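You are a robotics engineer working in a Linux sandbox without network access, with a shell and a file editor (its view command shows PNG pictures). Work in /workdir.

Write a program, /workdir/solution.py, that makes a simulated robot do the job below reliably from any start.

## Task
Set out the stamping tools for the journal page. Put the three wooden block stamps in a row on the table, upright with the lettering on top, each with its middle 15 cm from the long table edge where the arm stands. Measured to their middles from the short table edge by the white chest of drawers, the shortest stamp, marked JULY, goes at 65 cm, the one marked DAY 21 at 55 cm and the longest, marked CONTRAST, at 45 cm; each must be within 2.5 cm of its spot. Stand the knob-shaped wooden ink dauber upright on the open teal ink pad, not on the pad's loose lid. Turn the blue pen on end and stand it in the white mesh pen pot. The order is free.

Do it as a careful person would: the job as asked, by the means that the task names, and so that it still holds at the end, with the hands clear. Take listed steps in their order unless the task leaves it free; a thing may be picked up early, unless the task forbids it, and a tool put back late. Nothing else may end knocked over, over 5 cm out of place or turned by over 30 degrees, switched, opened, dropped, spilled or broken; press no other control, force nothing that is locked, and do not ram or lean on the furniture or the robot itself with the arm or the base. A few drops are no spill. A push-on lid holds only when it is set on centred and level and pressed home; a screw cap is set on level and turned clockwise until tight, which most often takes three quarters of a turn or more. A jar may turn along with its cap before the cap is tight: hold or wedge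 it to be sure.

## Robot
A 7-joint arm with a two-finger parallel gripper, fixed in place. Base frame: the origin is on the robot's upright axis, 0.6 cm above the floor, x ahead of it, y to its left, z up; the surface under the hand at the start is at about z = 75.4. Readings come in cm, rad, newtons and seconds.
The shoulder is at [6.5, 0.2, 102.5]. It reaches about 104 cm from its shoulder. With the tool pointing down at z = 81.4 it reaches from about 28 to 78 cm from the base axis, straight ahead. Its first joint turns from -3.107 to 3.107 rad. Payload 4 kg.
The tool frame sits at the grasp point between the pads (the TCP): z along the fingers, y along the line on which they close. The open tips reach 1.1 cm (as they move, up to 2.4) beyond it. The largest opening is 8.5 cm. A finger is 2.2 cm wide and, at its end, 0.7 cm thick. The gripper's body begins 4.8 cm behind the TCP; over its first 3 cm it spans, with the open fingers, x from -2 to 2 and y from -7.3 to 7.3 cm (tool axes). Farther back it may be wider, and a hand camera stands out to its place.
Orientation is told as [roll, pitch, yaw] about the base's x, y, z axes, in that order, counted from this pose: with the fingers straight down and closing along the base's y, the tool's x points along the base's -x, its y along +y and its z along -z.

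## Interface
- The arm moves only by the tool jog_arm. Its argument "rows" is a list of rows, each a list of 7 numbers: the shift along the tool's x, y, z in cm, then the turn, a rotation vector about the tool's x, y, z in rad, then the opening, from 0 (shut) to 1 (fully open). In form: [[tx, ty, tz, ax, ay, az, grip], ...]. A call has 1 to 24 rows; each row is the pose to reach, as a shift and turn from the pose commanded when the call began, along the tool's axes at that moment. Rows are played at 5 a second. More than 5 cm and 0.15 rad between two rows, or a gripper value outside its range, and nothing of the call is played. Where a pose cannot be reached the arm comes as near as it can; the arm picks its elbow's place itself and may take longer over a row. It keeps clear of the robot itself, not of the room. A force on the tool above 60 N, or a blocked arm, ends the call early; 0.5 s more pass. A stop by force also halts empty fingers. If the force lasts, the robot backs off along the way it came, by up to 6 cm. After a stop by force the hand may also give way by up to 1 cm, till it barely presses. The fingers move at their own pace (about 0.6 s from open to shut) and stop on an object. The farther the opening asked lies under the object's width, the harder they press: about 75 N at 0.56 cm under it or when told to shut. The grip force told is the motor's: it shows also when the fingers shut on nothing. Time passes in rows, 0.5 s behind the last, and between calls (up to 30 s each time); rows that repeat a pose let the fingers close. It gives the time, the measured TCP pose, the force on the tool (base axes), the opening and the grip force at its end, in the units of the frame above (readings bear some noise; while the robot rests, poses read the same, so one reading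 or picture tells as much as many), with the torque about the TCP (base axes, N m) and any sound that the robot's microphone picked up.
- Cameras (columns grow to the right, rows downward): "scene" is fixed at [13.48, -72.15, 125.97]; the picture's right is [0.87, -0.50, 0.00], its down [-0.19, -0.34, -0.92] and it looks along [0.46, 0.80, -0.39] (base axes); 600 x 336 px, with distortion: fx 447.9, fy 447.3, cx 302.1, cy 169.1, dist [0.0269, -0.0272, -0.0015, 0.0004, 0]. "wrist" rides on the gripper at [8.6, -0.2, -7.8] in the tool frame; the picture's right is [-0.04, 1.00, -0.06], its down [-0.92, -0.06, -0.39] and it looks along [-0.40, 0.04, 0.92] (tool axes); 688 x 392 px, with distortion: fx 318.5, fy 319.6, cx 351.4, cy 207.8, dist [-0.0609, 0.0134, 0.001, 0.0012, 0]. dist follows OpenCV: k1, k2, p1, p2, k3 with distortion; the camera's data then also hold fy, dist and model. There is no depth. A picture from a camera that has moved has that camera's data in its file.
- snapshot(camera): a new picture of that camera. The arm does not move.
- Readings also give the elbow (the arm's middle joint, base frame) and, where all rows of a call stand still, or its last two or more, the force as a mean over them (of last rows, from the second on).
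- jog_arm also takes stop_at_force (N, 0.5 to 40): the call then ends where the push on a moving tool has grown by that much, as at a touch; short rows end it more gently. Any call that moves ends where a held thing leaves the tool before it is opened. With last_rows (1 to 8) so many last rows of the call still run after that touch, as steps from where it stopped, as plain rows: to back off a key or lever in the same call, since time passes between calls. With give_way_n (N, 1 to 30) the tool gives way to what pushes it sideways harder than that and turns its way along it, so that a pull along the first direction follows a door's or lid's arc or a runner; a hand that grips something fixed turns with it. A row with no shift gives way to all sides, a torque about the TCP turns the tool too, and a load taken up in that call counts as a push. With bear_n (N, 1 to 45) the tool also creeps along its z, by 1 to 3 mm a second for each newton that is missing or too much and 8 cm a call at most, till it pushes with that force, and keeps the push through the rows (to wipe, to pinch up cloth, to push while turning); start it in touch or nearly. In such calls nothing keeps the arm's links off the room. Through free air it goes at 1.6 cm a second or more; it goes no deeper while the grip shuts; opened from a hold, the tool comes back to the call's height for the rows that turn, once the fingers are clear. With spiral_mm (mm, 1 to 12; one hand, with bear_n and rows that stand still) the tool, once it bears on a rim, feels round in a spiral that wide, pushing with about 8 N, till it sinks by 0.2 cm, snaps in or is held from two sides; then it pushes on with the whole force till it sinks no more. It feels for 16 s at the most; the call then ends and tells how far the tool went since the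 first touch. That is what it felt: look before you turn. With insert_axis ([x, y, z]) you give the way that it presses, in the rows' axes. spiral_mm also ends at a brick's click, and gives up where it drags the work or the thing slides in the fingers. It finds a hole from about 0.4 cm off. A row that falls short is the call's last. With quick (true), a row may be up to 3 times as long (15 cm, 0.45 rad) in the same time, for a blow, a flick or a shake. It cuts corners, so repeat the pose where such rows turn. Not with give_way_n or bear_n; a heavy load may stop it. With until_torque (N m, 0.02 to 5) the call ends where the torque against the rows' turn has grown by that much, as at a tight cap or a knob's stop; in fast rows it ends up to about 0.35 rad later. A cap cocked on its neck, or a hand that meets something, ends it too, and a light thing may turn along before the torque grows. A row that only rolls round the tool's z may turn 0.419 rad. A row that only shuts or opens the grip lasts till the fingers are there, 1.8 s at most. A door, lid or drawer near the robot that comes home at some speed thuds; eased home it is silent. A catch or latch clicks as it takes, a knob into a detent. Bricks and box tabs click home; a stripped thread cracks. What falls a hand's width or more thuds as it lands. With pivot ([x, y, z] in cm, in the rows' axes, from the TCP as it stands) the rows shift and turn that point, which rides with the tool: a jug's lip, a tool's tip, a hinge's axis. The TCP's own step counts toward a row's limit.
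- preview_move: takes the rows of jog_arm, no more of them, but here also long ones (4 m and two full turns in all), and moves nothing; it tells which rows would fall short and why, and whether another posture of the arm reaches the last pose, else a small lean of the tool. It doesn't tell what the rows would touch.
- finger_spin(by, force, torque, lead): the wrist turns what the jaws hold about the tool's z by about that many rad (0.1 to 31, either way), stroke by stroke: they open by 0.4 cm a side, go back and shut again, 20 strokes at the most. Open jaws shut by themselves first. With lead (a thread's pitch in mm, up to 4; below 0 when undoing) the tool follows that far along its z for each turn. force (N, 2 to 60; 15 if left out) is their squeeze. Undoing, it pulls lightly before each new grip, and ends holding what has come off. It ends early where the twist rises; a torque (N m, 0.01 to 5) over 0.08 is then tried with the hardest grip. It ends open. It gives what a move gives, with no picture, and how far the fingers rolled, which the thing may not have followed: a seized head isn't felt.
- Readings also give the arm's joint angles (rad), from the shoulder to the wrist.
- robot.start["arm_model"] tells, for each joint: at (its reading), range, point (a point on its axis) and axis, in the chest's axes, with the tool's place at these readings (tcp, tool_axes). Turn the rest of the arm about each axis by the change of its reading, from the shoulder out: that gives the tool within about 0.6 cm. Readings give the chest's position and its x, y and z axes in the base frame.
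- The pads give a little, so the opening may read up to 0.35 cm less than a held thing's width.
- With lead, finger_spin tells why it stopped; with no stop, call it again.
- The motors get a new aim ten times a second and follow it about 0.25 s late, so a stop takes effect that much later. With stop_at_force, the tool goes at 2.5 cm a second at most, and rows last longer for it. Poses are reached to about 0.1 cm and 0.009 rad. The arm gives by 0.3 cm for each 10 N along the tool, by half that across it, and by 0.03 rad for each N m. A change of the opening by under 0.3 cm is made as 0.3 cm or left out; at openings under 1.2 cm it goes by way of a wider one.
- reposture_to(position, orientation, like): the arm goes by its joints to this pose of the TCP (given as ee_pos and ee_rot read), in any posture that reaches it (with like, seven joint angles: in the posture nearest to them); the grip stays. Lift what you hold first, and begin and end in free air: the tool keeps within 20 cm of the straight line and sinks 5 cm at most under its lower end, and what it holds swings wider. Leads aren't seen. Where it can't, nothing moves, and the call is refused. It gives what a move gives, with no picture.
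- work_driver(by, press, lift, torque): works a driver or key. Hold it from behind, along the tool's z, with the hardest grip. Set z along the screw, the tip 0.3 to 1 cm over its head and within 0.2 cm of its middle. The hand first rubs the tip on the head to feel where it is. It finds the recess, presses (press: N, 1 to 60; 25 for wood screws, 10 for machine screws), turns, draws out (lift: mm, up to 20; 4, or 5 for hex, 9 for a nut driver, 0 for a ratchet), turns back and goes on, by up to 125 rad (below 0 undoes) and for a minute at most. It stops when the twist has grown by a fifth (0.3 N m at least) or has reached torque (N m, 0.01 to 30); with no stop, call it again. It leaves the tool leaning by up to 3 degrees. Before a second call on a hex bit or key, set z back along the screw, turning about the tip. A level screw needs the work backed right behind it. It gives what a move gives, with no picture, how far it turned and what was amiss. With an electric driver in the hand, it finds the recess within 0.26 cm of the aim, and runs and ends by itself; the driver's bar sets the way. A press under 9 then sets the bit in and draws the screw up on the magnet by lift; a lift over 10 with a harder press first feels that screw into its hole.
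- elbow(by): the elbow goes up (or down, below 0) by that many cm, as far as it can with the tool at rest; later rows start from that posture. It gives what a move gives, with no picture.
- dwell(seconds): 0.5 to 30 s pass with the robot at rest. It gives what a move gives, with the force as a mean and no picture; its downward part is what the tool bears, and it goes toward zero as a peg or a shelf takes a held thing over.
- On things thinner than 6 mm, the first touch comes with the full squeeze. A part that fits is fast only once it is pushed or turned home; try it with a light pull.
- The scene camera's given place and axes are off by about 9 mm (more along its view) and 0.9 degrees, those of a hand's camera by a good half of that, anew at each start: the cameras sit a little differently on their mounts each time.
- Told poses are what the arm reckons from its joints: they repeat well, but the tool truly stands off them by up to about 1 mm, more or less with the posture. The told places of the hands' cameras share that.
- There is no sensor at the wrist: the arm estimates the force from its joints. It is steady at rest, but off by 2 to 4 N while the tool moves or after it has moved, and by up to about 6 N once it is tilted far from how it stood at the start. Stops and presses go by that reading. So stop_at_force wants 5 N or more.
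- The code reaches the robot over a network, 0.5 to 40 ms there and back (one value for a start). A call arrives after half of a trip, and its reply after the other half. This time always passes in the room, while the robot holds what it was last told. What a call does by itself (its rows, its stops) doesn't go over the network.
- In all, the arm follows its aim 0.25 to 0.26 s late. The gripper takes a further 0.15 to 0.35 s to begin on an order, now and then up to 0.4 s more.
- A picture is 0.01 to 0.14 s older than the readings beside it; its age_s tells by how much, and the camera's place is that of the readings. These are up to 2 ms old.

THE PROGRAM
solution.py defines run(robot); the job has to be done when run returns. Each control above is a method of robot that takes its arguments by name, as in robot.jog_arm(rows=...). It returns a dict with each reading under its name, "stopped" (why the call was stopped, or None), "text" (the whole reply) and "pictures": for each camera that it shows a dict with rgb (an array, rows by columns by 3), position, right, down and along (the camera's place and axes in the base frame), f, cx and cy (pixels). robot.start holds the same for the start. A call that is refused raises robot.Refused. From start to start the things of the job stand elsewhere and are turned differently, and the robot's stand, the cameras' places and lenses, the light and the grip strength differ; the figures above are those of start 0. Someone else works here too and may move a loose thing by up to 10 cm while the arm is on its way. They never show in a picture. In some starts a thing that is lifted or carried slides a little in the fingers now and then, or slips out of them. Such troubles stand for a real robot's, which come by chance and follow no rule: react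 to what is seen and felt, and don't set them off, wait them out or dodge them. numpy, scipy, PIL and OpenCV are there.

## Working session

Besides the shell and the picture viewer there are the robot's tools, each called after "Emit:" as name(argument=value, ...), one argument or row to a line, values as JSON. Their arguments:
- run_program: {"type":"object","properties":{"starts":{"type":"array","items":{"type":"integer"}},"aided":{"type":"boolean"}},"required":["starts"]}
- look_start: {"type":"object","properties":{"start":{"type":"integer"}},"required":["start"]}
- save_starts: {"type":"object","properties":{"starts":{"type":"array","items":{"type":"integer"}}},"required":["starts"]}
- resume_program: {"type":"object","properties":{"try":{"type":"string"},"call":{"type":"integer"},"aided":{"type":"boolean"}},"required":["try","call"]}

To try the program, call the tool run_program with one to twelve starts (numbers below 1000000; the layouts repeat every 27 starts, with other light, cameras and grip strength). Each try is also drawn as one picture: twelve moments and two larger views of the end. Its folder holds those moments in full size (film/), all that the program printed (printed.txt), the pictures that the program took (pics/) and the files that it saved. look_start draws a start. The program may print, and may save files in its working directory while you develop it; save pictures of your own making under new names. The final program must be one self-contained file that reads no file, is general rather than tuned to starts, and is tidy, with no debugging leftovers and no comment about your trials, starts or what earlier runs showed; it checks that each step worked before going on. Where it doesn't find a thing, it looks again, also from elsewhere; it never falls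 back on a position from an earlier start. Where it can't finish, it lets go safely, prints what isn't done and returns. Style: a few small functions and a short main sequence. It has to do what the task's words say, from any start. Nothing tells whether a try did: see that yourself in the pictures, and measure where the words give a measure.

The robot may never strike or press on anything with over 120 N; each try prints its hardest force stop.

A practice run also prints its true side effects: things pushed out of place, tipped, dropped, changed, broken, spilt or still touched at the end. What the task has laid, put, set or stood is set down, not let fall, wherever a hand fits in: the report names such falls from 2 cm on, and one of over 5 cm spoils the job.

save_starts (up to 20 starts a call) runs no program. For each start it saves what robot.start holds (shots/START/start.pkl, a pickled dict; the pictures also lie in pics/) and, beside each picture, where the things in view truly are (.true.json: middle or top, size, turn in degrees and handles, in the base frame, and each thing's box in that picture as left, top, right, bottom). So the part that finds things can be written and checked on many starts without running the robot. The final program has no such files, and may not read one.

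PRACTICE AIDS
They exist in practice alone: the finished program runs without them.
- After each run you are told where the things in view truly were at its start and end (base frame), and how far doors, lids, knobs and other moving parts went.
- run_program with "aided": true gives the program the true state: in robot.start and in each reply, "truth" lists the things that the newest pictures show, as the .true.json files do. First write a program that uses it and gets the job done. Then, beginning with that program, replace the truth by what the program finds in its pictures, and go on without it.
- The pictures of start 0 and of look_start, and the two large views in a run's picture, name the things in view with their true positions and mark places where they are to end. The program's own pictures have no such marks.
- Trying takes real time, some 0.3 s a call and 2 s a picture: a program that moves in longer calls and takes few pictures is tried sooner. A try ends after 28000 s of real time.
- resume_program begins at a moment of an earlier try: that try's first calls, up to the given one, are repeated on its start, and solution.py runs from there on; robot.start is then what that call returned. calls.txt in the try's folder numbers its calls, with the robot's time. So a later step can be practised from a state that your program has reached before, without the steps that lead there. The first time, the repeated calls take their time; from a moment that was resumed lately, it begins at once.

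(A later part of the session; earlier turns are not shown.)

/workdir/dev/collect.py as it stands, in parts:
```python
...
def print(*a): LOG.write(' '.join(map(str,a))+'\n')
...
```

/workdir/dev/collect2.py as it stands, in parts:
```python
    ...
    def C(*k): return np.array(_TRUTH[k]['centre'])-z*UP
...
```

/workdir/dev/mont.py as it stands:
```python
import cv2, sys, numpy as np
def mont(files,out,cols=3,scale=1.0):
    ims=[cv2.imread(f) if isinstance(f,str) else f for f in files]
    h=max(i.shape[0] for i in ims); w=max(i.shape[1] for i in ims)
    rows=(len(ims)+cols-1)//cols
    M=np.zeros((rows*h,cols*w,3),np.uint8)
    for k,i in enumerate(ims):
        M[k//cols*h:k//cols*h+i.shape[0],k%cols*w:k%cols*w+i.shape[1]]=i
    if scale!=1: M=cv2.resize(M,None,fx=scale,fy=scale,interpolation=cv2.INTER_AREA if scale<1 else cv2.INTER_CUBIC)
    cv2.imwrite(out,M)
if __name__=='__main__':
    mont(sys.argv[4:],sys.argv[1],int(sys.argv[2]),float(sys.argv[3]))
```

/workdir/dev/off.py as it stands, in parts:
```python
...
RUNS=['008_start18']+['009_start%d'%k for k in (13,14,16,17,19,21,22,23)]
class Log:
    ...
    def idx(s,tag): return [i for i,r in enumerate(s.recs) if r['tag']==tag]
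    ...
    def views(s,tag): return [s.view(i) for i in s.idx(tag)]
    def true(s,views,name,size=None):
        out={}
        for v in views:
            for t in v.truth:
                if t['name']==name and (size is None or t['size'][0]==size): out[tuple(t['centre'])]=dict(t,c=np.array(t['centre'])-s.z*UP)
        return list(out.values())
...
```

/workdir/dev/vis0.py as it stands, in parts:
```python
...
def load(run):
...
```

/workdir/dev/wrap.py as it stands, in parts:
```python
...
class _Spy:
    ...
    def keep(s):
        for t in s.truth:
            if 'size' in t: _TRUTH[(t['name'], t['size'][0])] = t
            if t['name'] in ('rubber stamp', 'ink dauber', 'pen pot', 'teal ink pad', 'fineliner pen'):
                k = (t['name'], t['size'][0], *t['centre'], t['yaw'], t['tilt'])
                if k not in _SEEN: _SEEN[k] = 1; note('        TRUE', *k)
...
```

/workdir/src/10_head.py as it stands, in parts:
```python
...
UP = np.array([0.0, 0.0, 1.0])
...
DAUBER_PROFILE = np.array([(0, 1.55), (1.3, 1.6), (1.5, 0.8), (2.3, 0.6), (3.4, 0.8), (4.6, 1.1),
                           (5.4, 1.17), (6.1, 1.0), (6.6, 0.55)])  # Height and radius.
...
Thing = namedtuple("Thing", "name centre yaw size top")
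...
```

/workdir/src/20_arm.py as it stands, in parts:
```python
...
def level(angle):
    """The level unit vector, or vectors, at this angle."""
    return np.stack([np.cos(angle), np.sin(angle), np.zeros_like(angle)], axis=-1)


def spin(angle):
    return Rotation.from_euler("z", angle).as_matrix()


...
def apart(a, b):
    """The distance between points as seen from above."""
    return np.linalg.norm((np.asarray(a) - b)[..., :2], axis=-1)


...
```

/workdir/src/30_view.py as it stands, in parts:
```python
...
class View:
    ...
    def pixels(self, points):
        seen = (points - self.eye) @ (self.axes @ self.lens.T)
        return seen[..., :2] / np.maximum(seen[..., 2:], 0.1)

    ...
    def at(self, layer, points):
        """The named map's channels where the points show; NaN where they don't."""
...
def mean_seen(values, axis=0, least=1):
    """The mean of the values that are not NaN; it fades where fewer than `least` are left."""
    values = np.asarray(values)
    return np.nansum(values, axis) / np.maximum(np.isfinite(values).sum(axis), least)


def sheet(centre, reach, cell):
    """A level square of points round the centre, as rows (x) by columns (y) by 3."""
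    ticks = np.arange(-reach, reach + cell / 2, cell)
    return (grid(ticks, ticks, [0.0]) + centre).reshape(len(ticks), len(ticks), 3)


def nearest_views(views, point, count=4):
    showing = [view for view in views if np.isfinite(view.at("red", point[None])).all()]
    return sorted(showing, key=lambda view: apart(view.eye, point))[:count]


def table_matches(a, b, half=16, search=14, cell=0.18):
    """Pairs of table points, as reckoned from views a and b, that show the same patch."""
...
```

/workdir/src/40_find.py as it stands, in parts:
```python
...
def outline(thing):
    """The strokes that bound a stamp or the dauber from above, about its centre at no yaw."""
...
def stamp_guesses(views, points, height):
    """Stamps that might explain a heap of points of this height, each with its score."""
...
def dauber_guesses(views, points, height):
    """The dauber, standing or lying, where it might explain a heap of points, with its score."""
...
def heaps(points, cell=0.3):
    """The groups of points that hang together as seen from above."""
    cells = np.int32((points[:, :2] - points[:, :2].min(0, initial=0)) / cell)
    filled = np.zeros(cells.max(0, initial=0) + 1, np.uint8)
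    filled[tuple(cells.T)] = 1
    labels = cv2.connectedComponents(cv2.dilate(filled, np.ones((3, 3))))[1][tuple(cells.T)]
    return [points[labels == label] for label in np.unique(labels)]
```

View /workdir/dev/m.png

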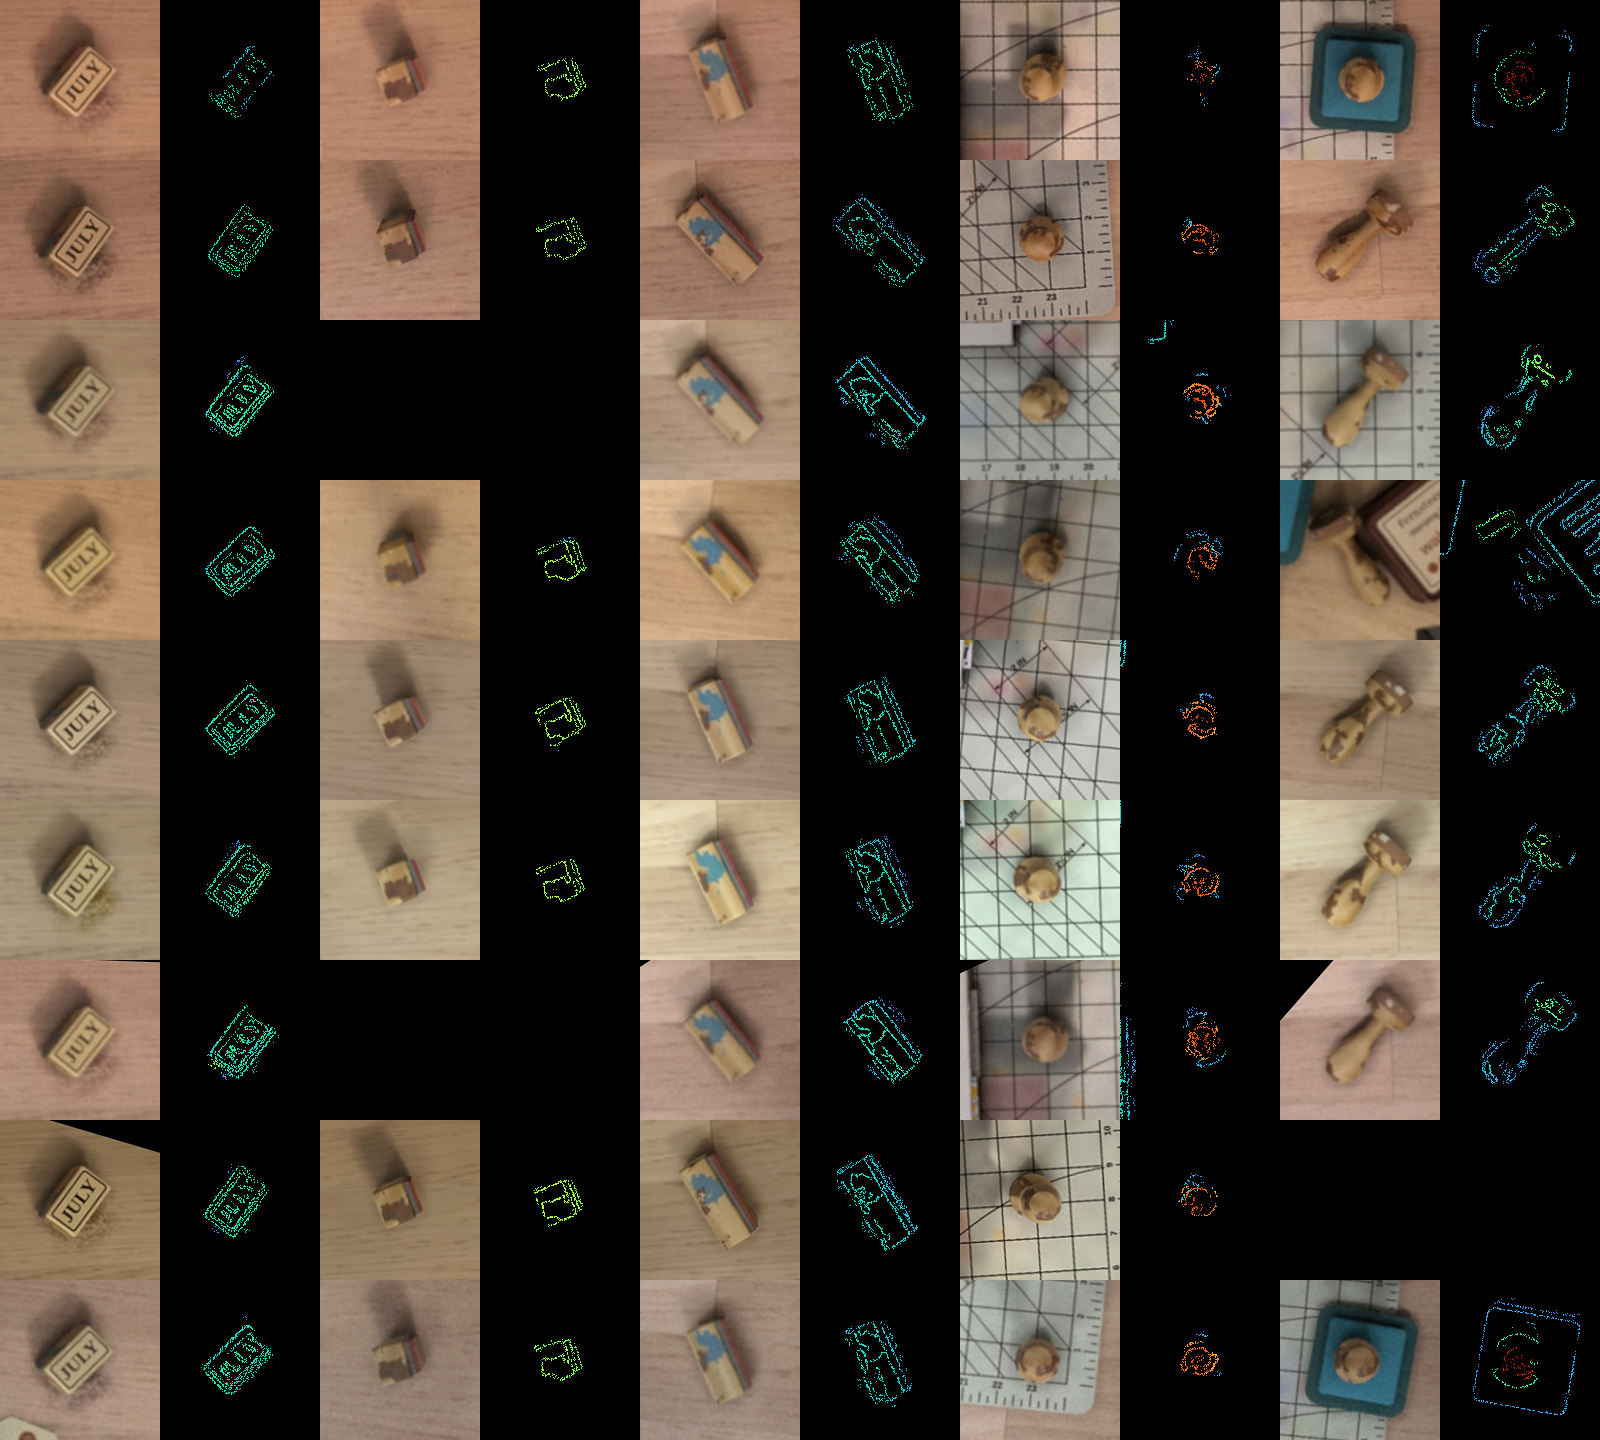

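```bash
cd /workdir && grep -A22 "CARRY c3" runs/009_start16/notes.txt | cut -c1-200 | head -24; grep -A16 "CARRY c4" runs/009_start22/notes.txt | cut -c1-200; grep -c "left the tool" runs/009*/notes.txt
cat > dev/t4.py <<'EOF'
from off import *
NM={4.0:'JULY',5.0:'DAY 21',5.8:'CONTRAST',3.2:'dauber'}
rows=[]
for run in RUNS[int(sys.argv[1])::2]:
    L=Log(run); C=pickle.load(open(f'runs/{run}/clouds.pkl','rb'))
    for tag,P in C.items():
        V=L.views(tag); V=V if tag=='survey' else V[:5]
        T=L.true(V,'rubber stamp')+L.true(V,'ink dauber')
        for H in heaps(P):
            if len(H)<25 or np.ptp(H[:,:2],axis=0).max()>9: continue
            h=np.percentile(H[:,2],65); vs=nearest_views(V,H.mean(0))
            if len(vs)<2: continue
            t=[t for t in T if apart(t['c'],H.mean(0))<3]
            for th,sc in [*stamp_guesses(vs,H,h),*dauber_guesses(vs,H,h)]:
                rows.append((run,tag,len(H),H.mean(0),h,t[0] if t else None,tuple(th),sc))
pickle.dump(rows,open(f'/tmp/rows{sys.argv[1]}.pkl','wb'))
EOF
export OMP_NUM_THREADS=1 OPENCV_FOR_THREADS_NUM=1; time (python dev/t4.py 0 & python dev/t4.py 1; wait)
```

```text
CARRY c3 True True
    #168 jog t196.9 p[73.81, 22.4, 85.92] f[-1.2, 0.4, 0.7] o4.92 ff0.0 j[0.3, 0.8, -0.0, 1.4, 0.0, 0.5, -0.0] 
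    #170 jog t198.4 p[73.78, 22.45, 82.44] f[-1.6, 0.0, 0.7] o4.92 ff0.0 j[0.3, 0.9, -0.0, 1.4, 0.0, 0.4, -0.0] 
    #172 jog t200.2 p[73.78, 22.45, 82.48] f[-1.6, 0.3, 1.1] o2.36 ff62.7 j[0.3, 0.9, -0.0, 1.4, 0.0, 0.4, -0.0] 
        TRUE ink dauber 3.2 74.3 22.6 79.4 -173.0 1
    #173 jog t202.6 p[84.13, 13.09, 85.75] f[-1.1, 0.2, 0.6] o1.04 ff0.1 j[0.2, 1.0, 0.0, 1.0, -0.0, 0.7, 0.0] ['stopped in row 8: the held thing left the tool; the commanded pose is now the measured 
        TRUE ink dauber 3.2 81.3 6.3 77.3 -82.0 99
    #174 jog t206.0 p[84.11, 13.09, 82.78] f[-0.5, -0.1, 1.1] o1.04 ff0.0 j[0.2, 1.0, 0.0, 1.0, -0.0, 0.6, 0.0] 
        TRUE ink dauber 3.2 81.0 6.3 77.2 -76.0 95
        TRUE ink dauber 3.2 80.9 6.4 77.2 -78.0 95
    #176 jog t207.8 p[84.12, 13.09, 82.8] f[-0.7, 0.3, 1.1] o4.52 ff0.1 j[0.2, 1.0, 0.0, 1.0, -0.0, 0.6, 0.0] 
        TRUE ink dauber 3.2 80.9 6.5 77.2 -85.0 95
    #177 jog t209.4 p[84.13, 13.11, 90.85] f[-1.3, 0.5, 0.9] o4.52 ff0.0 j[0.2, 0.9, 0.0, 0.9, -0.0, 0.8, 0.0] 
    #178 jog t210.3 p[84.16, 13.13, 93.82] f[-1.5, 0.9, 0.8] o4.52 ff0.0 j[0.2, 0.9, 0.0, 0.9, -0.0, 0.9, 0.0] 
        TRUE ink dauber 3.2 80.9 6.4 77.2 -81.0 95
    #179 jog t211.9 p[84.17, 13.13, 93.8] f[-1.5, 0.7, 1.4] o8.51 ff0.1 j[0.2, 0.9, 0.0, 0.9, -0.0, 0.9, 0.0] 
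        TRUE ink dauber 3.2 81.0 6.3 77.2 -75.0 95
    #180 jog t213.0 p[80.51, 13.17, 94.07] f[-0.2, 0.6, -0.7] o8.51 ff0.0 j[0.2, 1.0, 0.0, 0.6, -0.0, 1.3, 0.0] 
        TRUE ink dauber 3.2 80.8 6.5 77.2 -89.0 95
        TRUE ink dauber 3.2 80.9 6.4 77.2 -82.0 95
    #182 jog t214.1 p[77.48, 7.51, 94.07] f[-1.2, 0.8, -0.4] o8.51 ff0.1 j[0.1, 0.9, -0.0, 0.8, -0.0, 1.1, 0.1] 
        TRUE ink dauber 3.2 80.9 6.4 77.2 -77.0 95
    #184 jog t215.3 p[83.82, 6.57, 93.71] f[-0.9, 1.9, -0.8] o8.51 ff0.1 j[0.1, 1.0, -0.0, 0.6, -0.0, 1.2, 0.1] 
CARRY c4 True True
    #194 jog t234.0 p[59.37, 18.84, 84.6] f[0.3, -1.5, 2.3] o5.0 ff0.1 j[0.3, 1.0, -0.0, 0.9, 0.0, 1.5, -0.0] 
    #196 jog t235.5 p[59.42, 18.82, 81.23] f[0.1, -0.5, 3.3] o5.0 ff0.2 j[0.3, 1.1, -0.0, 0.9, 0.0, 1.5, -0.0] 
        TRUE ink dauber 3.2 59.1 18.1 78.0 124.0 75
    #198 jog t237.5 p[59.61, 18.93, 81.73] f[0.6, -0.1, 9.0] o1.33 ff16.2 j[0.3, 1.1, -0.0, 0.9, 0.0, 1.5, -0.0] 
        TRUE ink dauber 3.2 59.2 16.7 77.9 121.0 72
    #199 jog t239.6 p[59.33, 18.71, 85.19] f[-0.8, -1.4, 0.4] o1.08 ff0.0 j[0.2, 1.1, -0.5, 0.8, 0.4, 1.6, -0.2] ['stopped in row 2: the held thing left the tool; the commanded pose is now the measure
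        TRUE ink dauber 3.2 59.1 16.6 77.9 119.0 72
    #200 jog t244.9 p[54.7, 20.15, 83.44] f[-0.3, -0.9, 1.5] o1.08 ff0.1 j[0.1, 0.8, -0.5, 1.5, 0.4, 1.0, -0.6] 
    #201 jog t250.2 p[49.96, 21.19, 81.7] f[-0.4, 2.2, 3.4] o1.08 ff0.1 j[0.4, 0.6, -0.2, 1.9, 0.6, 0.5, -1.1] 
    #202 jog t255.6 p[45.39, 21.7, 79.89] f[0.6, 4.6, 1.5] o1.08 ff0.0 j[1.2, 0.7, 0.6, 2.2, 0.9, 0.1, -2.0] 
    #203 jog t260.9 p[40.9, 21.87, 78.11] f[1.6, 4.0, 2.3] o1.08 ff0.1 j[1.7, 1.0, 0.8, 2.2, 0.7, 0.2, -2.3] 
    #204 jog t264.9 p[38.16, 21.65, 77.32] f[3.0, 4.3, 4.7] o1.08 ff0.1 j[1.8, 1.1, 0.7, 2.1, 0.6, 0.5, -2.5] ['stopped in row 17: the force on the tool changed by as much as was asked; the commanded 
    #206 jog t266.6 p[38.2, 21.64, 77.19] f[1.8, 4.0, 1.9] o4.57 ff0.0 j[1.8, 1.2, 0.7, 2.1, 0.6, 0.5, -2.5] 
    #207 jog t268.1 p[38.21, 21.61, 85.15] f[1.5, 4.6, 2.1] o4.57 ff0.0 j[1.8, 0.9, 0.8, 2.1, 0.6, 0.6, -2.3] 
    #208 jog t269.5 p[38.2, 21.63, 93.17] f[1.6, 4.4, 1.7] o4.57 ff0.1 j[1.9, 0.7, 0.9, 2.1, 0.7, 0.8, -2.2] 
    #209 jog t271.2 p[38.21, 21.63, 93.16] f[1.7, 4.3, 2.0] o8.53 ff0.1 j[1.9, 0.7, 0.9, 2.1, 0.7, 0.8, -2.2] 
runs/009_start13/notes.txt:0
runs/009_start14/notes.txt:0
runs/009_start16/notes.txt:1
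runs/009_start17/notes.txt:0
runs/009_start19/notes.txt:0
runs/009_start21/notes.txt:0
runs/009_start22/notes.txt:2
runs/009_start23/notes.txt:0
real	2m41.213s
user	4m40.861s
sys	0m8.502s
```

```bash
cd /workdir && cat > dev/t5.py <<'EOF'
from off import *
NM={4.0:'JULY',5.0:'DAY 21',5.8:'CONTRAST',3.2:'dauber'}
rows=pickle.load(open('/tmp/rows0.pkl','rb'))+pickle.load(open('/tmp/rows1.pkl','rb'))
G={}
for run,tag,n,m,h,t,th,sc in rows:
    th=Thing(*th)
    kind=(sc[0]+('E' if th.size[2]>3 else '')) if isinstance(sc,tuple) else ('dstand' if th.top[2]>.5 else 'dlie')
    s=sc[1] if isinstance(sc,tuple) else sc
    tr='none' if t is None else ('same' if NM[t['size'][0]]==th.name else 'other'+t['name'][-5:])+('-up' if t['tilt']<20 else '-tip')
    err=apart(t['c'],th.centre) if t else 0
    G.setdefault((kind,tr,tag=='survey'),[]).append((s,err,sc[2] if kind.startswith('edges') else 0, th.centre[2]-t['c'][2] if t else 0))
for k in sorted(G):
    a=np.array(G[k]); print(k,len(a),'score',np.percentile(a[:,0],[0,10,50,90,100]),*(['err',np.percentile(a[:,1],[50,90,100]),'dz',np.percentile(a[:,3],[0,50,100])] if k[1].startswith('same') else []),*(['red',np.percentile(a[:,2],[0,50,100])] if k[0].startswith('edges') else []))
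EOF
python dev/t5.py
```

```text
('dlie', 'none', False) 111 score [0.15 0.28 0.37 0.44 0.55]
('dlie', 'none', True) 72 score [0.22 0.27 0.34 0.42 0.45]
('dlie', 'otherstamp-tip', False) 53 score [0.16 0.21 0.36 0.45 0.58]
('dlie', 'otherstamp-up', False) 57 score [0.3  0.33 0.39 0.47 0.51]
('dlie', 'otherstamp-up', True) 27 score [0.28 0.29 0.36 0.43 0.45]
('dlie', 'same-tip', False) 5 score [0.51 0.52 0.55 0.57 0.58] err [0.08 0.16 0.17] dz [0.05 0.3  0.37]
('dlie', 'same-up', False) 9 score [0.26 0.29 0.33 0.38 0.39] err [2.21 2.57 2.94] dz [-3.48 -1.9   0.49]
('dstand', 'none', False) 124 score [0.05 0.11 0.16 0.22 0.27]
('dstand', 'none', True) 34 score [0.1  0.13 0.16 0.22 0.35]
('dstand', 'same-up', False) 44 score [0.23 0.32 0.45 0.55 0.68] err [0.15 0.42 1.97] dz [-0.83  0.26  1.83]
('dstand', 'same-up', True) 18 score [0.25 0.28 0.43 0.51 0.53] err [0.14 0.35 0.91] dz [-0.13  0.4   1.35]
('edges', 'none', False) 21 score [0.11 0.12 0.27 0.46 0.57] red [0.02 0.07 0.48]
('edges', 'none', True) 20 score [0.15 0.16 0.23 0.34 0.37] red [0.01 0.04 0.37]
('edges', 'otherauber-tip', False) 4 score [0.38 0.38 0.4  0.43 0.44] red [0.   0.01 0.01]
('edges', 'otherauber-up', False) 4 score [0.24 0.24 0.25 0.28 0.29] red [0.   0.02 0.06]
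('edges', 'otherstamp-tip', False) 41 score [0.4  0.43 0.5  0.57 0.65] red [0.   0.13 0.38]
('edges', 'otherstamp-up', False) 63 score [0.34 0.55 0.6  0.68 0.7 ] red [0.   0.   0.03]
('edges', 'otherstamp-up', True) 33 score [0.41 0.51 0.56 0.63 0.66] red [0.   0.   0.03]
('edges', 'same-tip', False) 30 score [0.51 0.56 0.6  0.71 0.72] err [0.15 0.26 0.3 ] dz [-0.61 -0.36 -0.18] red [0.01 0.15 0.37]
('edges', 'same-up', False) 45 score [0.59 0.65 0.76 0.84 0.89] err [0.12 0.24 0.57] dz [-0.5  -0.23  0.03] red [0.   0.   0.01]
('edges', 'same-up', True) 27 score [0.59 0.63 0.73 0.82 0.86] err [0.16 0.23 0.29] dz [-0.31 -0.15 -0.03] red [0.   0.   0.01]
('edgesE', 'none', False) 13 score [0.12 0.13 0.17 0.31 0.31] red [0.   0.02 0.1 ]
('edgesE', 'none', True) 5 score [0.16 0.19 0.39 0.4  0.4 ] red [0.34 0.4  0.59]
('edgesE', 'otherauber-up', False) 21 score [0.2  0.22 0.26 0.32 0.36] red [0.   0.01 0.02]
('edgesE', 'otherauber-up', True) 9 score [0.22 0.25 0.29 0.31 0.31] red [0.   0.   0.02]
('edgesE', 'same-tip', False) 19 score [0.45 0.48 0.52 0.62 0.69] err [0.14 0.2  0.22] dz [-0.6  -0.31 -0.17] red [0.02 0.1  0.37]
('frame', 'none', False) 21 score [0.05 0.06 0.22 0.4  0.43]
('frame', 'none', True) 20 score [0.06 0.06 0.22 0.39 0.47]
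('frame', 'otherauber-tip', False) 4 score [0.26 0.27 0.33 0.36 0.36]
('frame', 'otherauber-up', False) 4 score [0.23 0.23 0.23 0.27 0.29]
('frame', 'otherstamp-tip', False) 41 score [0.18 0.24 0.44 0.5  0.56]
('frame', 'otherstamp-up', False) 63 score [0.13 0.2  0.4  0.64 0.77]
('frame', 'otherstamp-up', True) 33 score [0.21 0.32 0.39 0.5  0.59]
('frame', 'same-tip', False) 30 score [0.26 0.31 0.38 0.49 0.51] err [0.49 0.76 0.84] dz [-0.66 -0.39 -0.12]
('frame', 'same-up', False) 45 score [0.14 0.2  0.27 0.35 0.43] err [0.7  0.88 1.01] dz [-0.49 -0.24  0.25]
('frame', 'same-up', True) 27 score [0.24 0.27 0.37 0.45 0.5 ] err [0.89 0.99 1.11] dz [-0.44 -0.29  0.  ]
('frameE', 'none', False) 13 score [0.03 0.09 0.15 0.21 0.24]
('frameE', 'none', True) 5 score [0.06 0.1  0.33 0.36 0.37]
('frameE', 'otherauber-up', False) 21 score [0.19 0.23 0.29 0.34 0.43]
('frameE', 'otherauber-up', True) 9 score [0.24 0.27 0.3  0.43 0.46]
('frameE', 'same-tip', False) 19 score [0.35 0.41 0.54 0.62 0.63] err [0.27 0.4  0.6 ] dz [-0.58 -0.28  0.08]
```

```bash
cd /workdir && cat > dev/t6.py <<'EOF'
from off import *
ims=[]
for run in RUNS[:5]:
    L=Log(run); C=pickle.load(open(f'runs/{run}/clouds.pkl','rb')); V=L.views('stamps')[:5]
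    for t in sorted(L.true(V,'rubber stamp'),key=lambda t:t['size'][0]):
        P=C['stamps']; P=P[apart(P,t['c'])<3.3]; h=np.median(P[:,2]); print(run,t['size'],t['c'][2].round(2),np.percentile(P[:,2],[10,50,65,90]),len(P))
        S=sheet(np.zeros(3),3.5,1/60)[:,100:-100].transpose(1,0,2)[::-1]@spin(np.radians(t['yaw'])).T+t['c']*[1,1,0]+h*UP
        vs=nearest_views(V,t['c'],5)
        im=np.uint8(np.mean([cv2.remap(v.bgr,np.float32(v.pixels(S)),None,cv2.INTER_CUBIC) for v in vs],0))
        a,b=int(t['size'][0]*30),int(t['size'][1]*30); cv2.rectangle(im,(210-a,110-b),(210+a,110+b),(0,255,0),1); ims.append(im)
mont(ims,'dev/m.png',3)
EOF
python dev/t6.py
```

```text
008_start18 [4.0, 2.4, 2.5] 1.2 [1.69 2.16 2.35 2.42] 262
008_start18 [5.0, 2.4, 2.5] 1.2 [1.42 2.58 2.61 4.42] 159
008_start18 [5.8, 2.2, 2.5] 1.2 [1.22 1.57 2.15 2.37] 331
009_start13 [4.0, 2.4, 2.5] 1.2 [2.19 2.35 2.37 2.41] 543
009_start13 [5.0, 2.4, 2.5] 1.2 [2.19 2.21 2.35 2.41] 670
009_start13 [5.8, 2.2, 2.5] 1.2 [2.19 2.35 2.37 2.41] 732
009_start14 [4.0, 2.4, 2.5] 1.2 [2.24 2.44 2.45 2.46] 1080
009_start14 [5.0, 2.4, 2.5] 1.2 [2.19 2.36 2.37 2.46] 1111
009_start14 [5.8, 2.2, 2.5] 1.2 [2.12 2.37 2.44 2.46] 1405
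009_start16 [4.0, 2.4, 2.5] 1.2 [2.11 2.31 2.33 2.34] 822
009_start16 [5.0, 2.4, 2.5] 1.2 [2.11 2.33 2.33 2.34] 861
009_start16 [5.8, 2.2, 2.5] 1.2 [2.11 2.31 2.33 2.34] 999
009_start17 [4.0, 2.4, 2.5] 1.2 [2.27 2.28 2.29 2.44] 857
009_start17 [5.0, 2.4, 2.5] 1.2 [2.26 2.27 2.28 2.29] 810
009_start17 [5.8, 2.2, 2.5] 1.2 [2.26 2.27 2.28 2.29] 997
```

View /workdir/dev/m.png

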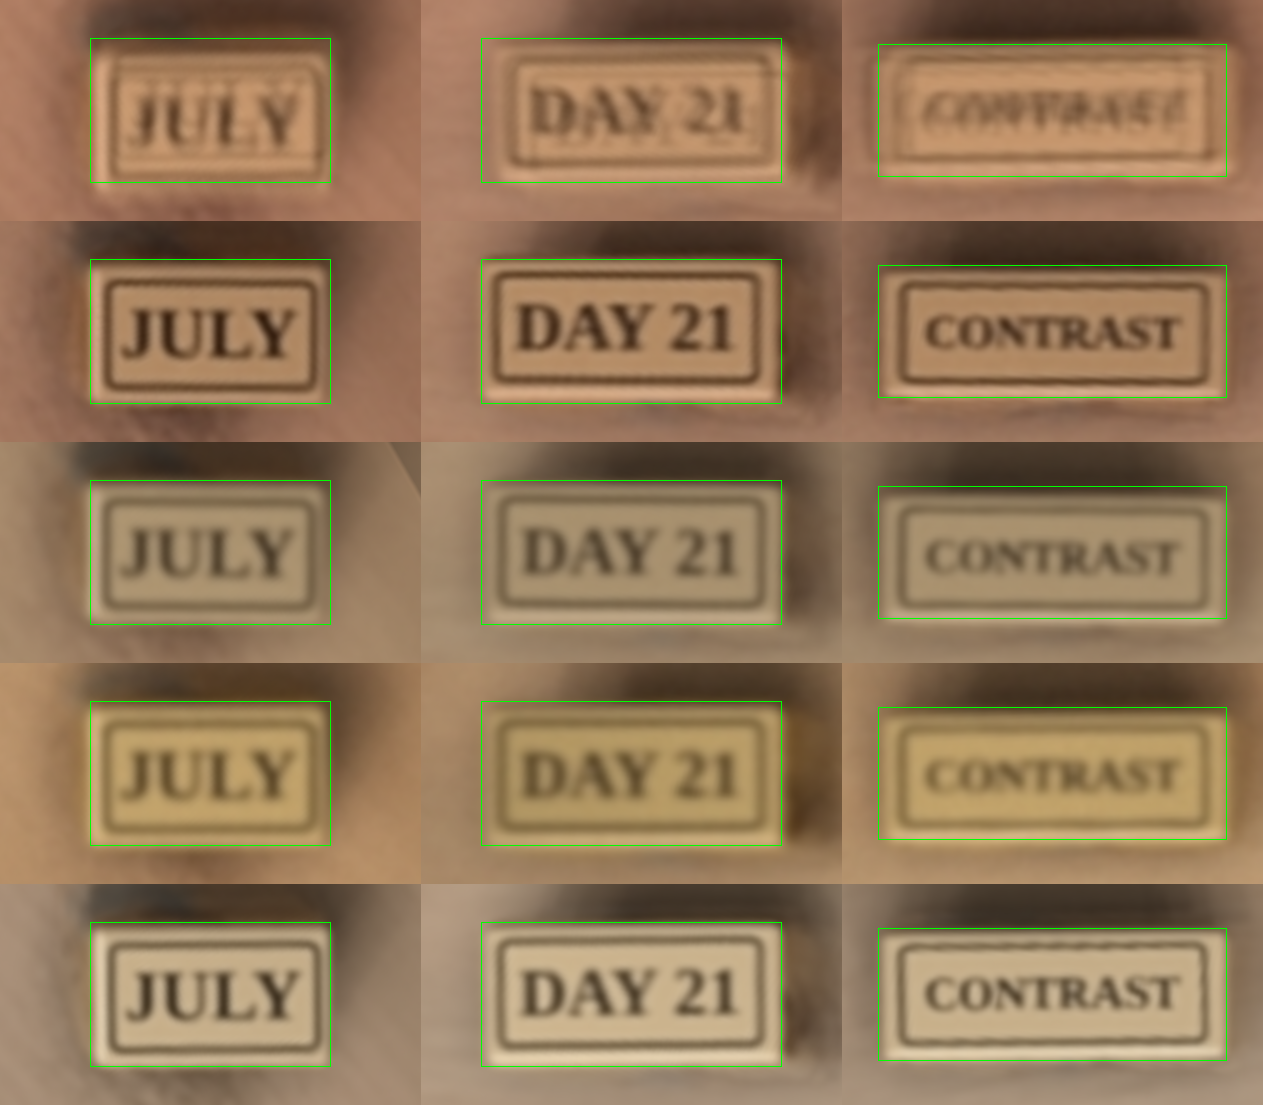

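```bash
cd /workdir && cat > dev/t7.py <<'EOF'
from off import *
for run in RUNS:
    L=Log(run); print(run,[L.recs[i]['args'][0].get('age_s') for i in L.idx('stamps')+L.idx('dauber')])
L=Log(RUNS[0]); print([k for k in L.recs[0]['args'][0]])
for run in RUNS[:4]:
  L=Log(run)
  for tag in ('stamps','pen','pot'):
    V=L.views(tag)
    print(run,tag,[(i,j,np.median([a-b for a,b in table_matches(V[i],V[j])] or [np.zeros(3)],0)[:2].round(2).tolist()) for i,j in ((0,1),(0,2),(0,3),(0,4),(1,2),(3,4))])
EOF
python dev/t7.py; grep -n "jog" runs/008_start18/notes.txt | sed -n 29,37p | cut -c1-170
```

```text
008_start18 [0.113, 0.106, 0.109, 0.107, 0.114, 0.111, 0.1, 0.109, 0.115, 0.091]
009_start13 [0.028, 0.027, 0.045, 0.042, 0.031, 0.045, 0.044, 0.019, 0.042, 0.037]
009_start14 [0.047, 0.042, 0.016, 0.034, 0.018, 0.033, 0.042, 0.016, 0.026, 0.033]
009_start16 [0.028, 0.023, 0.028, 0.026, 0.038, 0.027, 0.053, 0.035, 0.052, 0.041]
009_start17 [0.017, 0.041, 0.037, 0.041, 0.014, 0.031, 0.045, 0.017, 0.03, 0.028]
009_start19 [0.096, 0.107, 0.095, 0.098, 0.095, 0.079, 0.1, 0.095, 0.095, 0.1]
009_start21 [0.035, 0.028, 0.051, 0.042, 0.042, 0.051, 0.047, 0.031, 0.04, 0.027]
009_start22 [0.027, 0.05, 0.053, 0.038, 0.031, 0.037, 0.033, 0.026, 0.028, 0.055]
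009_start23 [0.037, 0.043, 0.04, 0.032, 0.044, 0.039, 0.055, 0.027, 0.032, 0.029]
['position', 'right', 'down', 'along', 'f', 'cx', 'cy', 'fy', 'dist', 'model', 'age_s', 'rgb']
008_start18 stamps [(0, 1, [0.18, 0.22]), (0, 2, [-0.32, -0.09]), (0, 3, [-0.04, -0.09]), (0, 4, [0.0, 0.05]), (1, 2, [-0.58, -0.18]), (3, 4, [0.0, 0.14])]
008_start18 pen [(0, 1, [0.13, 0.14]), (0, 2, [0.0, 0.04]), (0, 3, [-0.02, -0.07]), (0, 4, [0.0, 0.04]), (1, 2, [-0.14, -0.14]), (3, 4, [0.04, 0.11])]
008_start18 pot [(0, 1, [0.07, -0.04]), (0, 2, [-0.14, -0.25]), (0, 3, [-0.07, -0.11]), (0, 4, [0.0, -0.2]), (1, 2, [-0.04, -0.07]), (3, 4, [0.0, -0.07])]
009_start13 stamps [(0, 1, [0.0, 0.05]), (0, 2, [0.0, 0.0]), (0, 3, [0.04, -0.04]), (0, 4, [0.0, 0.0]), (1, 2, [0.0, -0.09]), (3, 4, [0.0, 0.14])]
009_start13 pen [(0, 1, [0.0, 0.0]), (0, 2, [0.0, -0.04]), (0, 3, [0.0, 0.0]), (0, 4, [0.0, 0.0]), (1, 2, [-0.04, -0.04]), (3, 4, [-0.04, 0.0])]
009_start13 pot [(0, 1, [0.04, 0.0]), (0, 2, [0.0, 0.04]), (0, 3, [0.0, 0.0]), (0, 4, [0.0, -0.04]), (1, 2, [-0.04, 0.0]), (3, 4, [0.04, -0.04])]
009_start14 stamps [(0, 1, [0.0, 0.0]), (0, 2, [0.04, -0.02]), (0, 3, [0.14, 0.22]), (0, 4, [0.0, 0.04]), (1, 2, [-0.02, 0.0]), (3, 4, [-0.04, 0.07])]
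009_start14 pen [(0, 1, [0.0, -0.04]), (0, 2, [0.0, -0.04]), (0, 3, [0.04, -0.04]), (0, 4, [0.0, 0.07]), (1, 2, [0.0, -0.04]), (3, 4, [0.0, 0.07])]
009_start14 pot [(0, 1, [-0.04, -0.04]), (0, 2, [0.0, 0.0]), (0, 3, [0.0, 0.0]), (0, 4, [0.0, -0.04]), (1, 2, [-0.07, 0.04]), (3, 4, [0.0, 0.07])]
009_start16 stamps [(0, 1, [0.0, 0.04]), (0, 2, [0.0, -0.07]), (0, 3, [0.0, 0.0]), (0, 4, [-0.04, 0.05]), (1, 2, [0.0, -0.04]), (3, 4, [-0.04, 0.05])]
009_start16 pen [(0, 1, [-0.07, 0.04]), (0, 2, [-0.14, 0.04]), (0, 3, [-0.04, 0.0]), (0, 4, [-0.11, 0.0]), (1, 2, [-0.11, -0.04]), (3, 4, [-0.07, 0.0])]
009_start16 pot [(0, 1, [0.04, -0.04]), (0, 2, [-0.02, -0.04]), (0, 3, [0.0, 0.07]), (0, 4, [0.0, -0.04]), (1, 2, [0.25, 1.8]), (3, 4, [0.0, -0.07])]
66:    #57 jog t56.1 p[69.78, -39.05, 105.27] f[0.8, 1.3, 0.2] o8.51 ff0.1 j[-0.6, 0.9, -0.2, 0.4, 0.1, 1.4, -0.0] 
68:    #59 jog t67.4 p[69.77, -39.05, 105.29] f[0.9, 0.2, -0.4] o8.51 ff0.0 j[-0.6, 0.9, -0.2, 0.5, 0.2, 1.4, -0.0] 
69:    #60 jog t68.5 p[69.77, -39.05, 105.29] f[0.9, 0.3, -0.4] o8.51 ff0.1 j[-0.6, 0.9, -0.2, 0.5, 0.2, 1.4, -0.0] 
70:    #61 jog t71.2 p[66.91, -15.58, 94.16] f[-0.2, 0.6, -0.3] o8.51 ff0.0 j[-0.4, 0.7, -0.3, 1.3, 0.2, 0.9, -0.1] 
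71:    #63 jog t72.3 p[61.76, -19.27, 94.34] f[0.4, -0.4, 0.0] o8.51 ff0.0 j[-0.5, 0.6, -0.3, 1.4, 0.2, 0.9, -0.0] 
72:    #65 jog t73.3 p[68.65, -22.94, 94.25] f[-0.4, 1.3, 0.3] o8.51 ff0.1 j[-0.5, 0.8, -0.3, 1.1, 0.2, 1.0, 0.0] 
73:    #67 jog t74.9 p[72.5, -11.64, 94.18] f[1.9, 0.2, 0.1] o8.51 ff0.0 j[-0.3, 0.8, -0.2, 1.1, 0.2, 1.0, -0.2] 
74:    #69 jog t75.9 p[65.62, -7.9, 94.34] f[-0.4, 0.8, -1.1] o8.51 ff0.0 j[-0.3, 0.6, -0.2, 1.4, 0.2, 0.9, -0.3] 
75:    #71 jog t76.7 p[65.67, -7.9, 94.3] f[-0.5, 1.3, -0.9] o8.51 ff0.1 j[-0.3, 0.6, -0.2, 1.4, 0.2, 0.9, -0.3] 
```

```bash
cd /workdir && cat > dev/t8.py <<'EOF'
from off import *
rows=pickle.load(open('/tmp/rows0.pkl','rb'))+pickle.load(open('/tmp/rows1.pkl','rb'))
ims=[]; prof=np.zeros((300,560,3),np.uint8)
for run,tag,n,m,h,t,th,sc in rows:
    th=Thing(*th)
    if th.name=='dauber' and th.top[2]<.5 and t and t['name']=='ink dauber' and t['tilt']>20:
        L=Log(run); V=L.views(tag)[:5]; P=pickle.load(open(f'runs/{run}/clouds.pkl','rb'))[tag]
        S=sheet(np.zeros(3),4,1/70)[:,130:-130].transpose(1,0,2)[::-1]@spin(th.yaw).T+th.centre-0.25*UP
        im=np.uint8(np.mean([cv2.remap(v.bgr,np.float32(v.pixels(S)),None,cv2.INTER_CUBIC) for v in V],0))
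        for p in outline(th)[0]: cv2.circle(im,(int(280+p[0]*70),int(150-p[1]*70)),2,(0,255,0),-1)
        ims.append(im); print(run,t['tilt'],t['c'],th.centre,sc)
        ax=level(th.yaw)*np.sin(np.radians(t['tilt']))+UP*np.cos(np.radians(t['tilt'])); Q=P-t['c']; a=Q@ax; r=np.linalg.norm(Q-a[:,None]*ax,axis=1)
        for x,y in zip(a,r): cv2.circle(prof,(int(280+x*70),int(290-y*140)),1,(255,255,255),-1)
cv2.polylines(prof,[np.int32(np.c_[280+(DAUBER_PROFILE[:,0]-3.3)*70,290-DAUBER_PROFILE[:,1]*140])],False,(0,255,0))
mont(ims+[prof],'dev/m.png',3)
EOF
python dev/t8.py
```

```text
009_start14 95 [58.   7.1  1.7] [57.97  7.06  2.02] 0.5465953408909298
009_start17 95 [43.6 15.7  1.4] [43.52 15.71  1.62] 0.5125881750342127
009_start21 95 [38.4 34.3  1.4] [38.38 34.13  1.77] 0.582685935603403
009_start13 95 [37.  26.5  1.4] [36.93 26.54  1.45] 0.552664651760407
009_start19 95 [46.3 33.6  1.4] [46.15 33.6   1.7 ] 0.5305191139676145
```

View /workdir/dev/m.png

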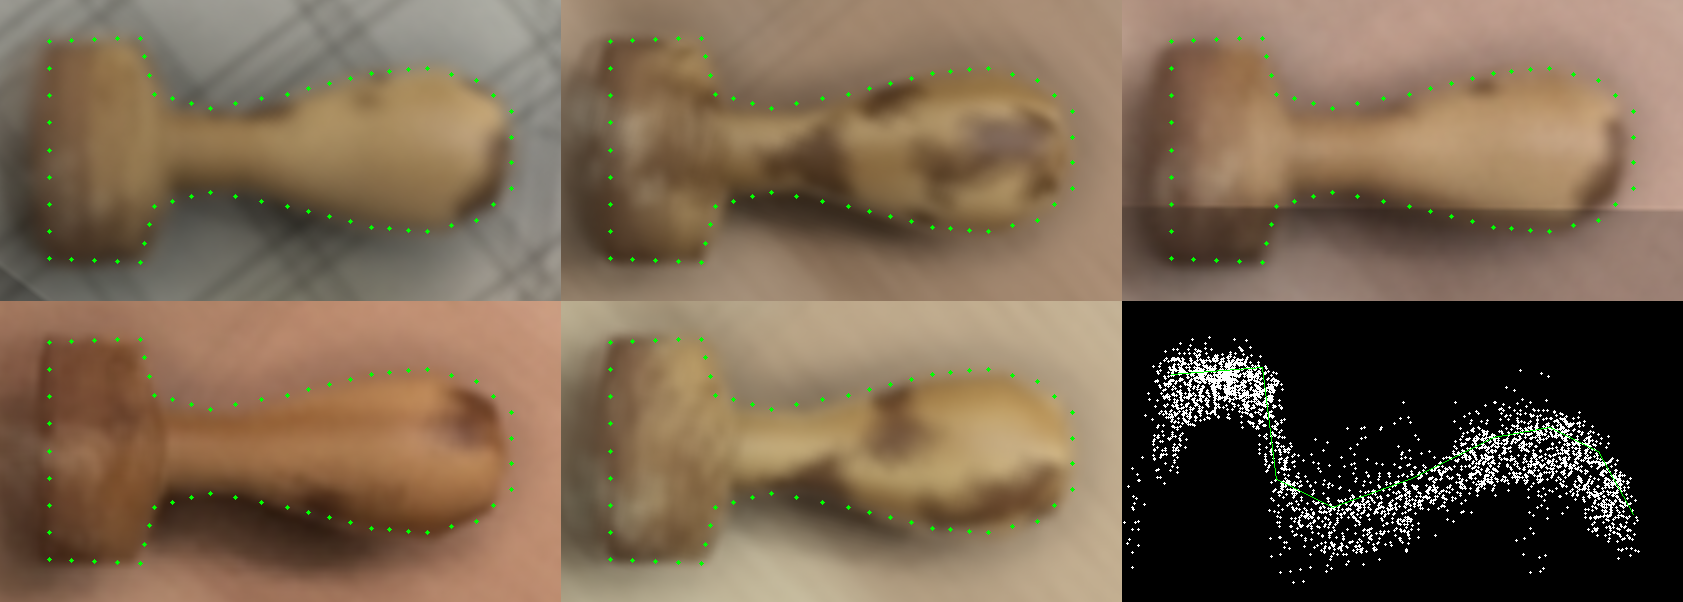

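```bash
cd /workdir && cat > dev/t9.py <<'EOF'
from off import *
ims=[]
for run in RUNS:
    L=Log(run); V=L.views('pen')[:5]; t=min(L.true(V,'fineliner pen'),key=lambda t:t['c'][1])
    S=sheet(np.zeros(3),7.5,1/36)[:,225:-225].transpose(1,0,2)[::-1]@spin(np.radians(t['yaw']-90)).T+t['c']+0.2*UP
    a=np.uint8(np.mean([cv2.remap(v.bgr,np.float32(v.pixels(S)),None,cv2.INTER_CUBIC) for v in V],0))
    b=np.uint8(mean_seen([v.at('blue',S) for v in V])*255).repeat(3,2)
    row=[np.vstack([a,b])]
    for tag,name,h,r in (('pad','teal ink pad',1.7,6),('pot','pen pot',9.7,6),('inpot','pen pot',9.7,6)):
        V=L.views(tag)[:5]; c=L.true(V,name)[0]['c']*[1,1,0]+h*UP; S=sheet(c,r,2*r/181)[::-1,::-1][:182,:182]
        v=V[1]; row.append(cv2.remap(v.bgr,np.float32(v.pixels(S)),None,cv2.INTER_CUBIC))
        if tag!='pot': row.append(np.uint8(mean_seen([v.at('blue',S-(3*UP if tag=='inpot' else 0)) for v in V])*255).repeat(3,2))
    ims.append(np.hstack(row))
mont(ims,'dev/m.png',1)
EOF
python dev/t9.py
```

```text
(no output)
```

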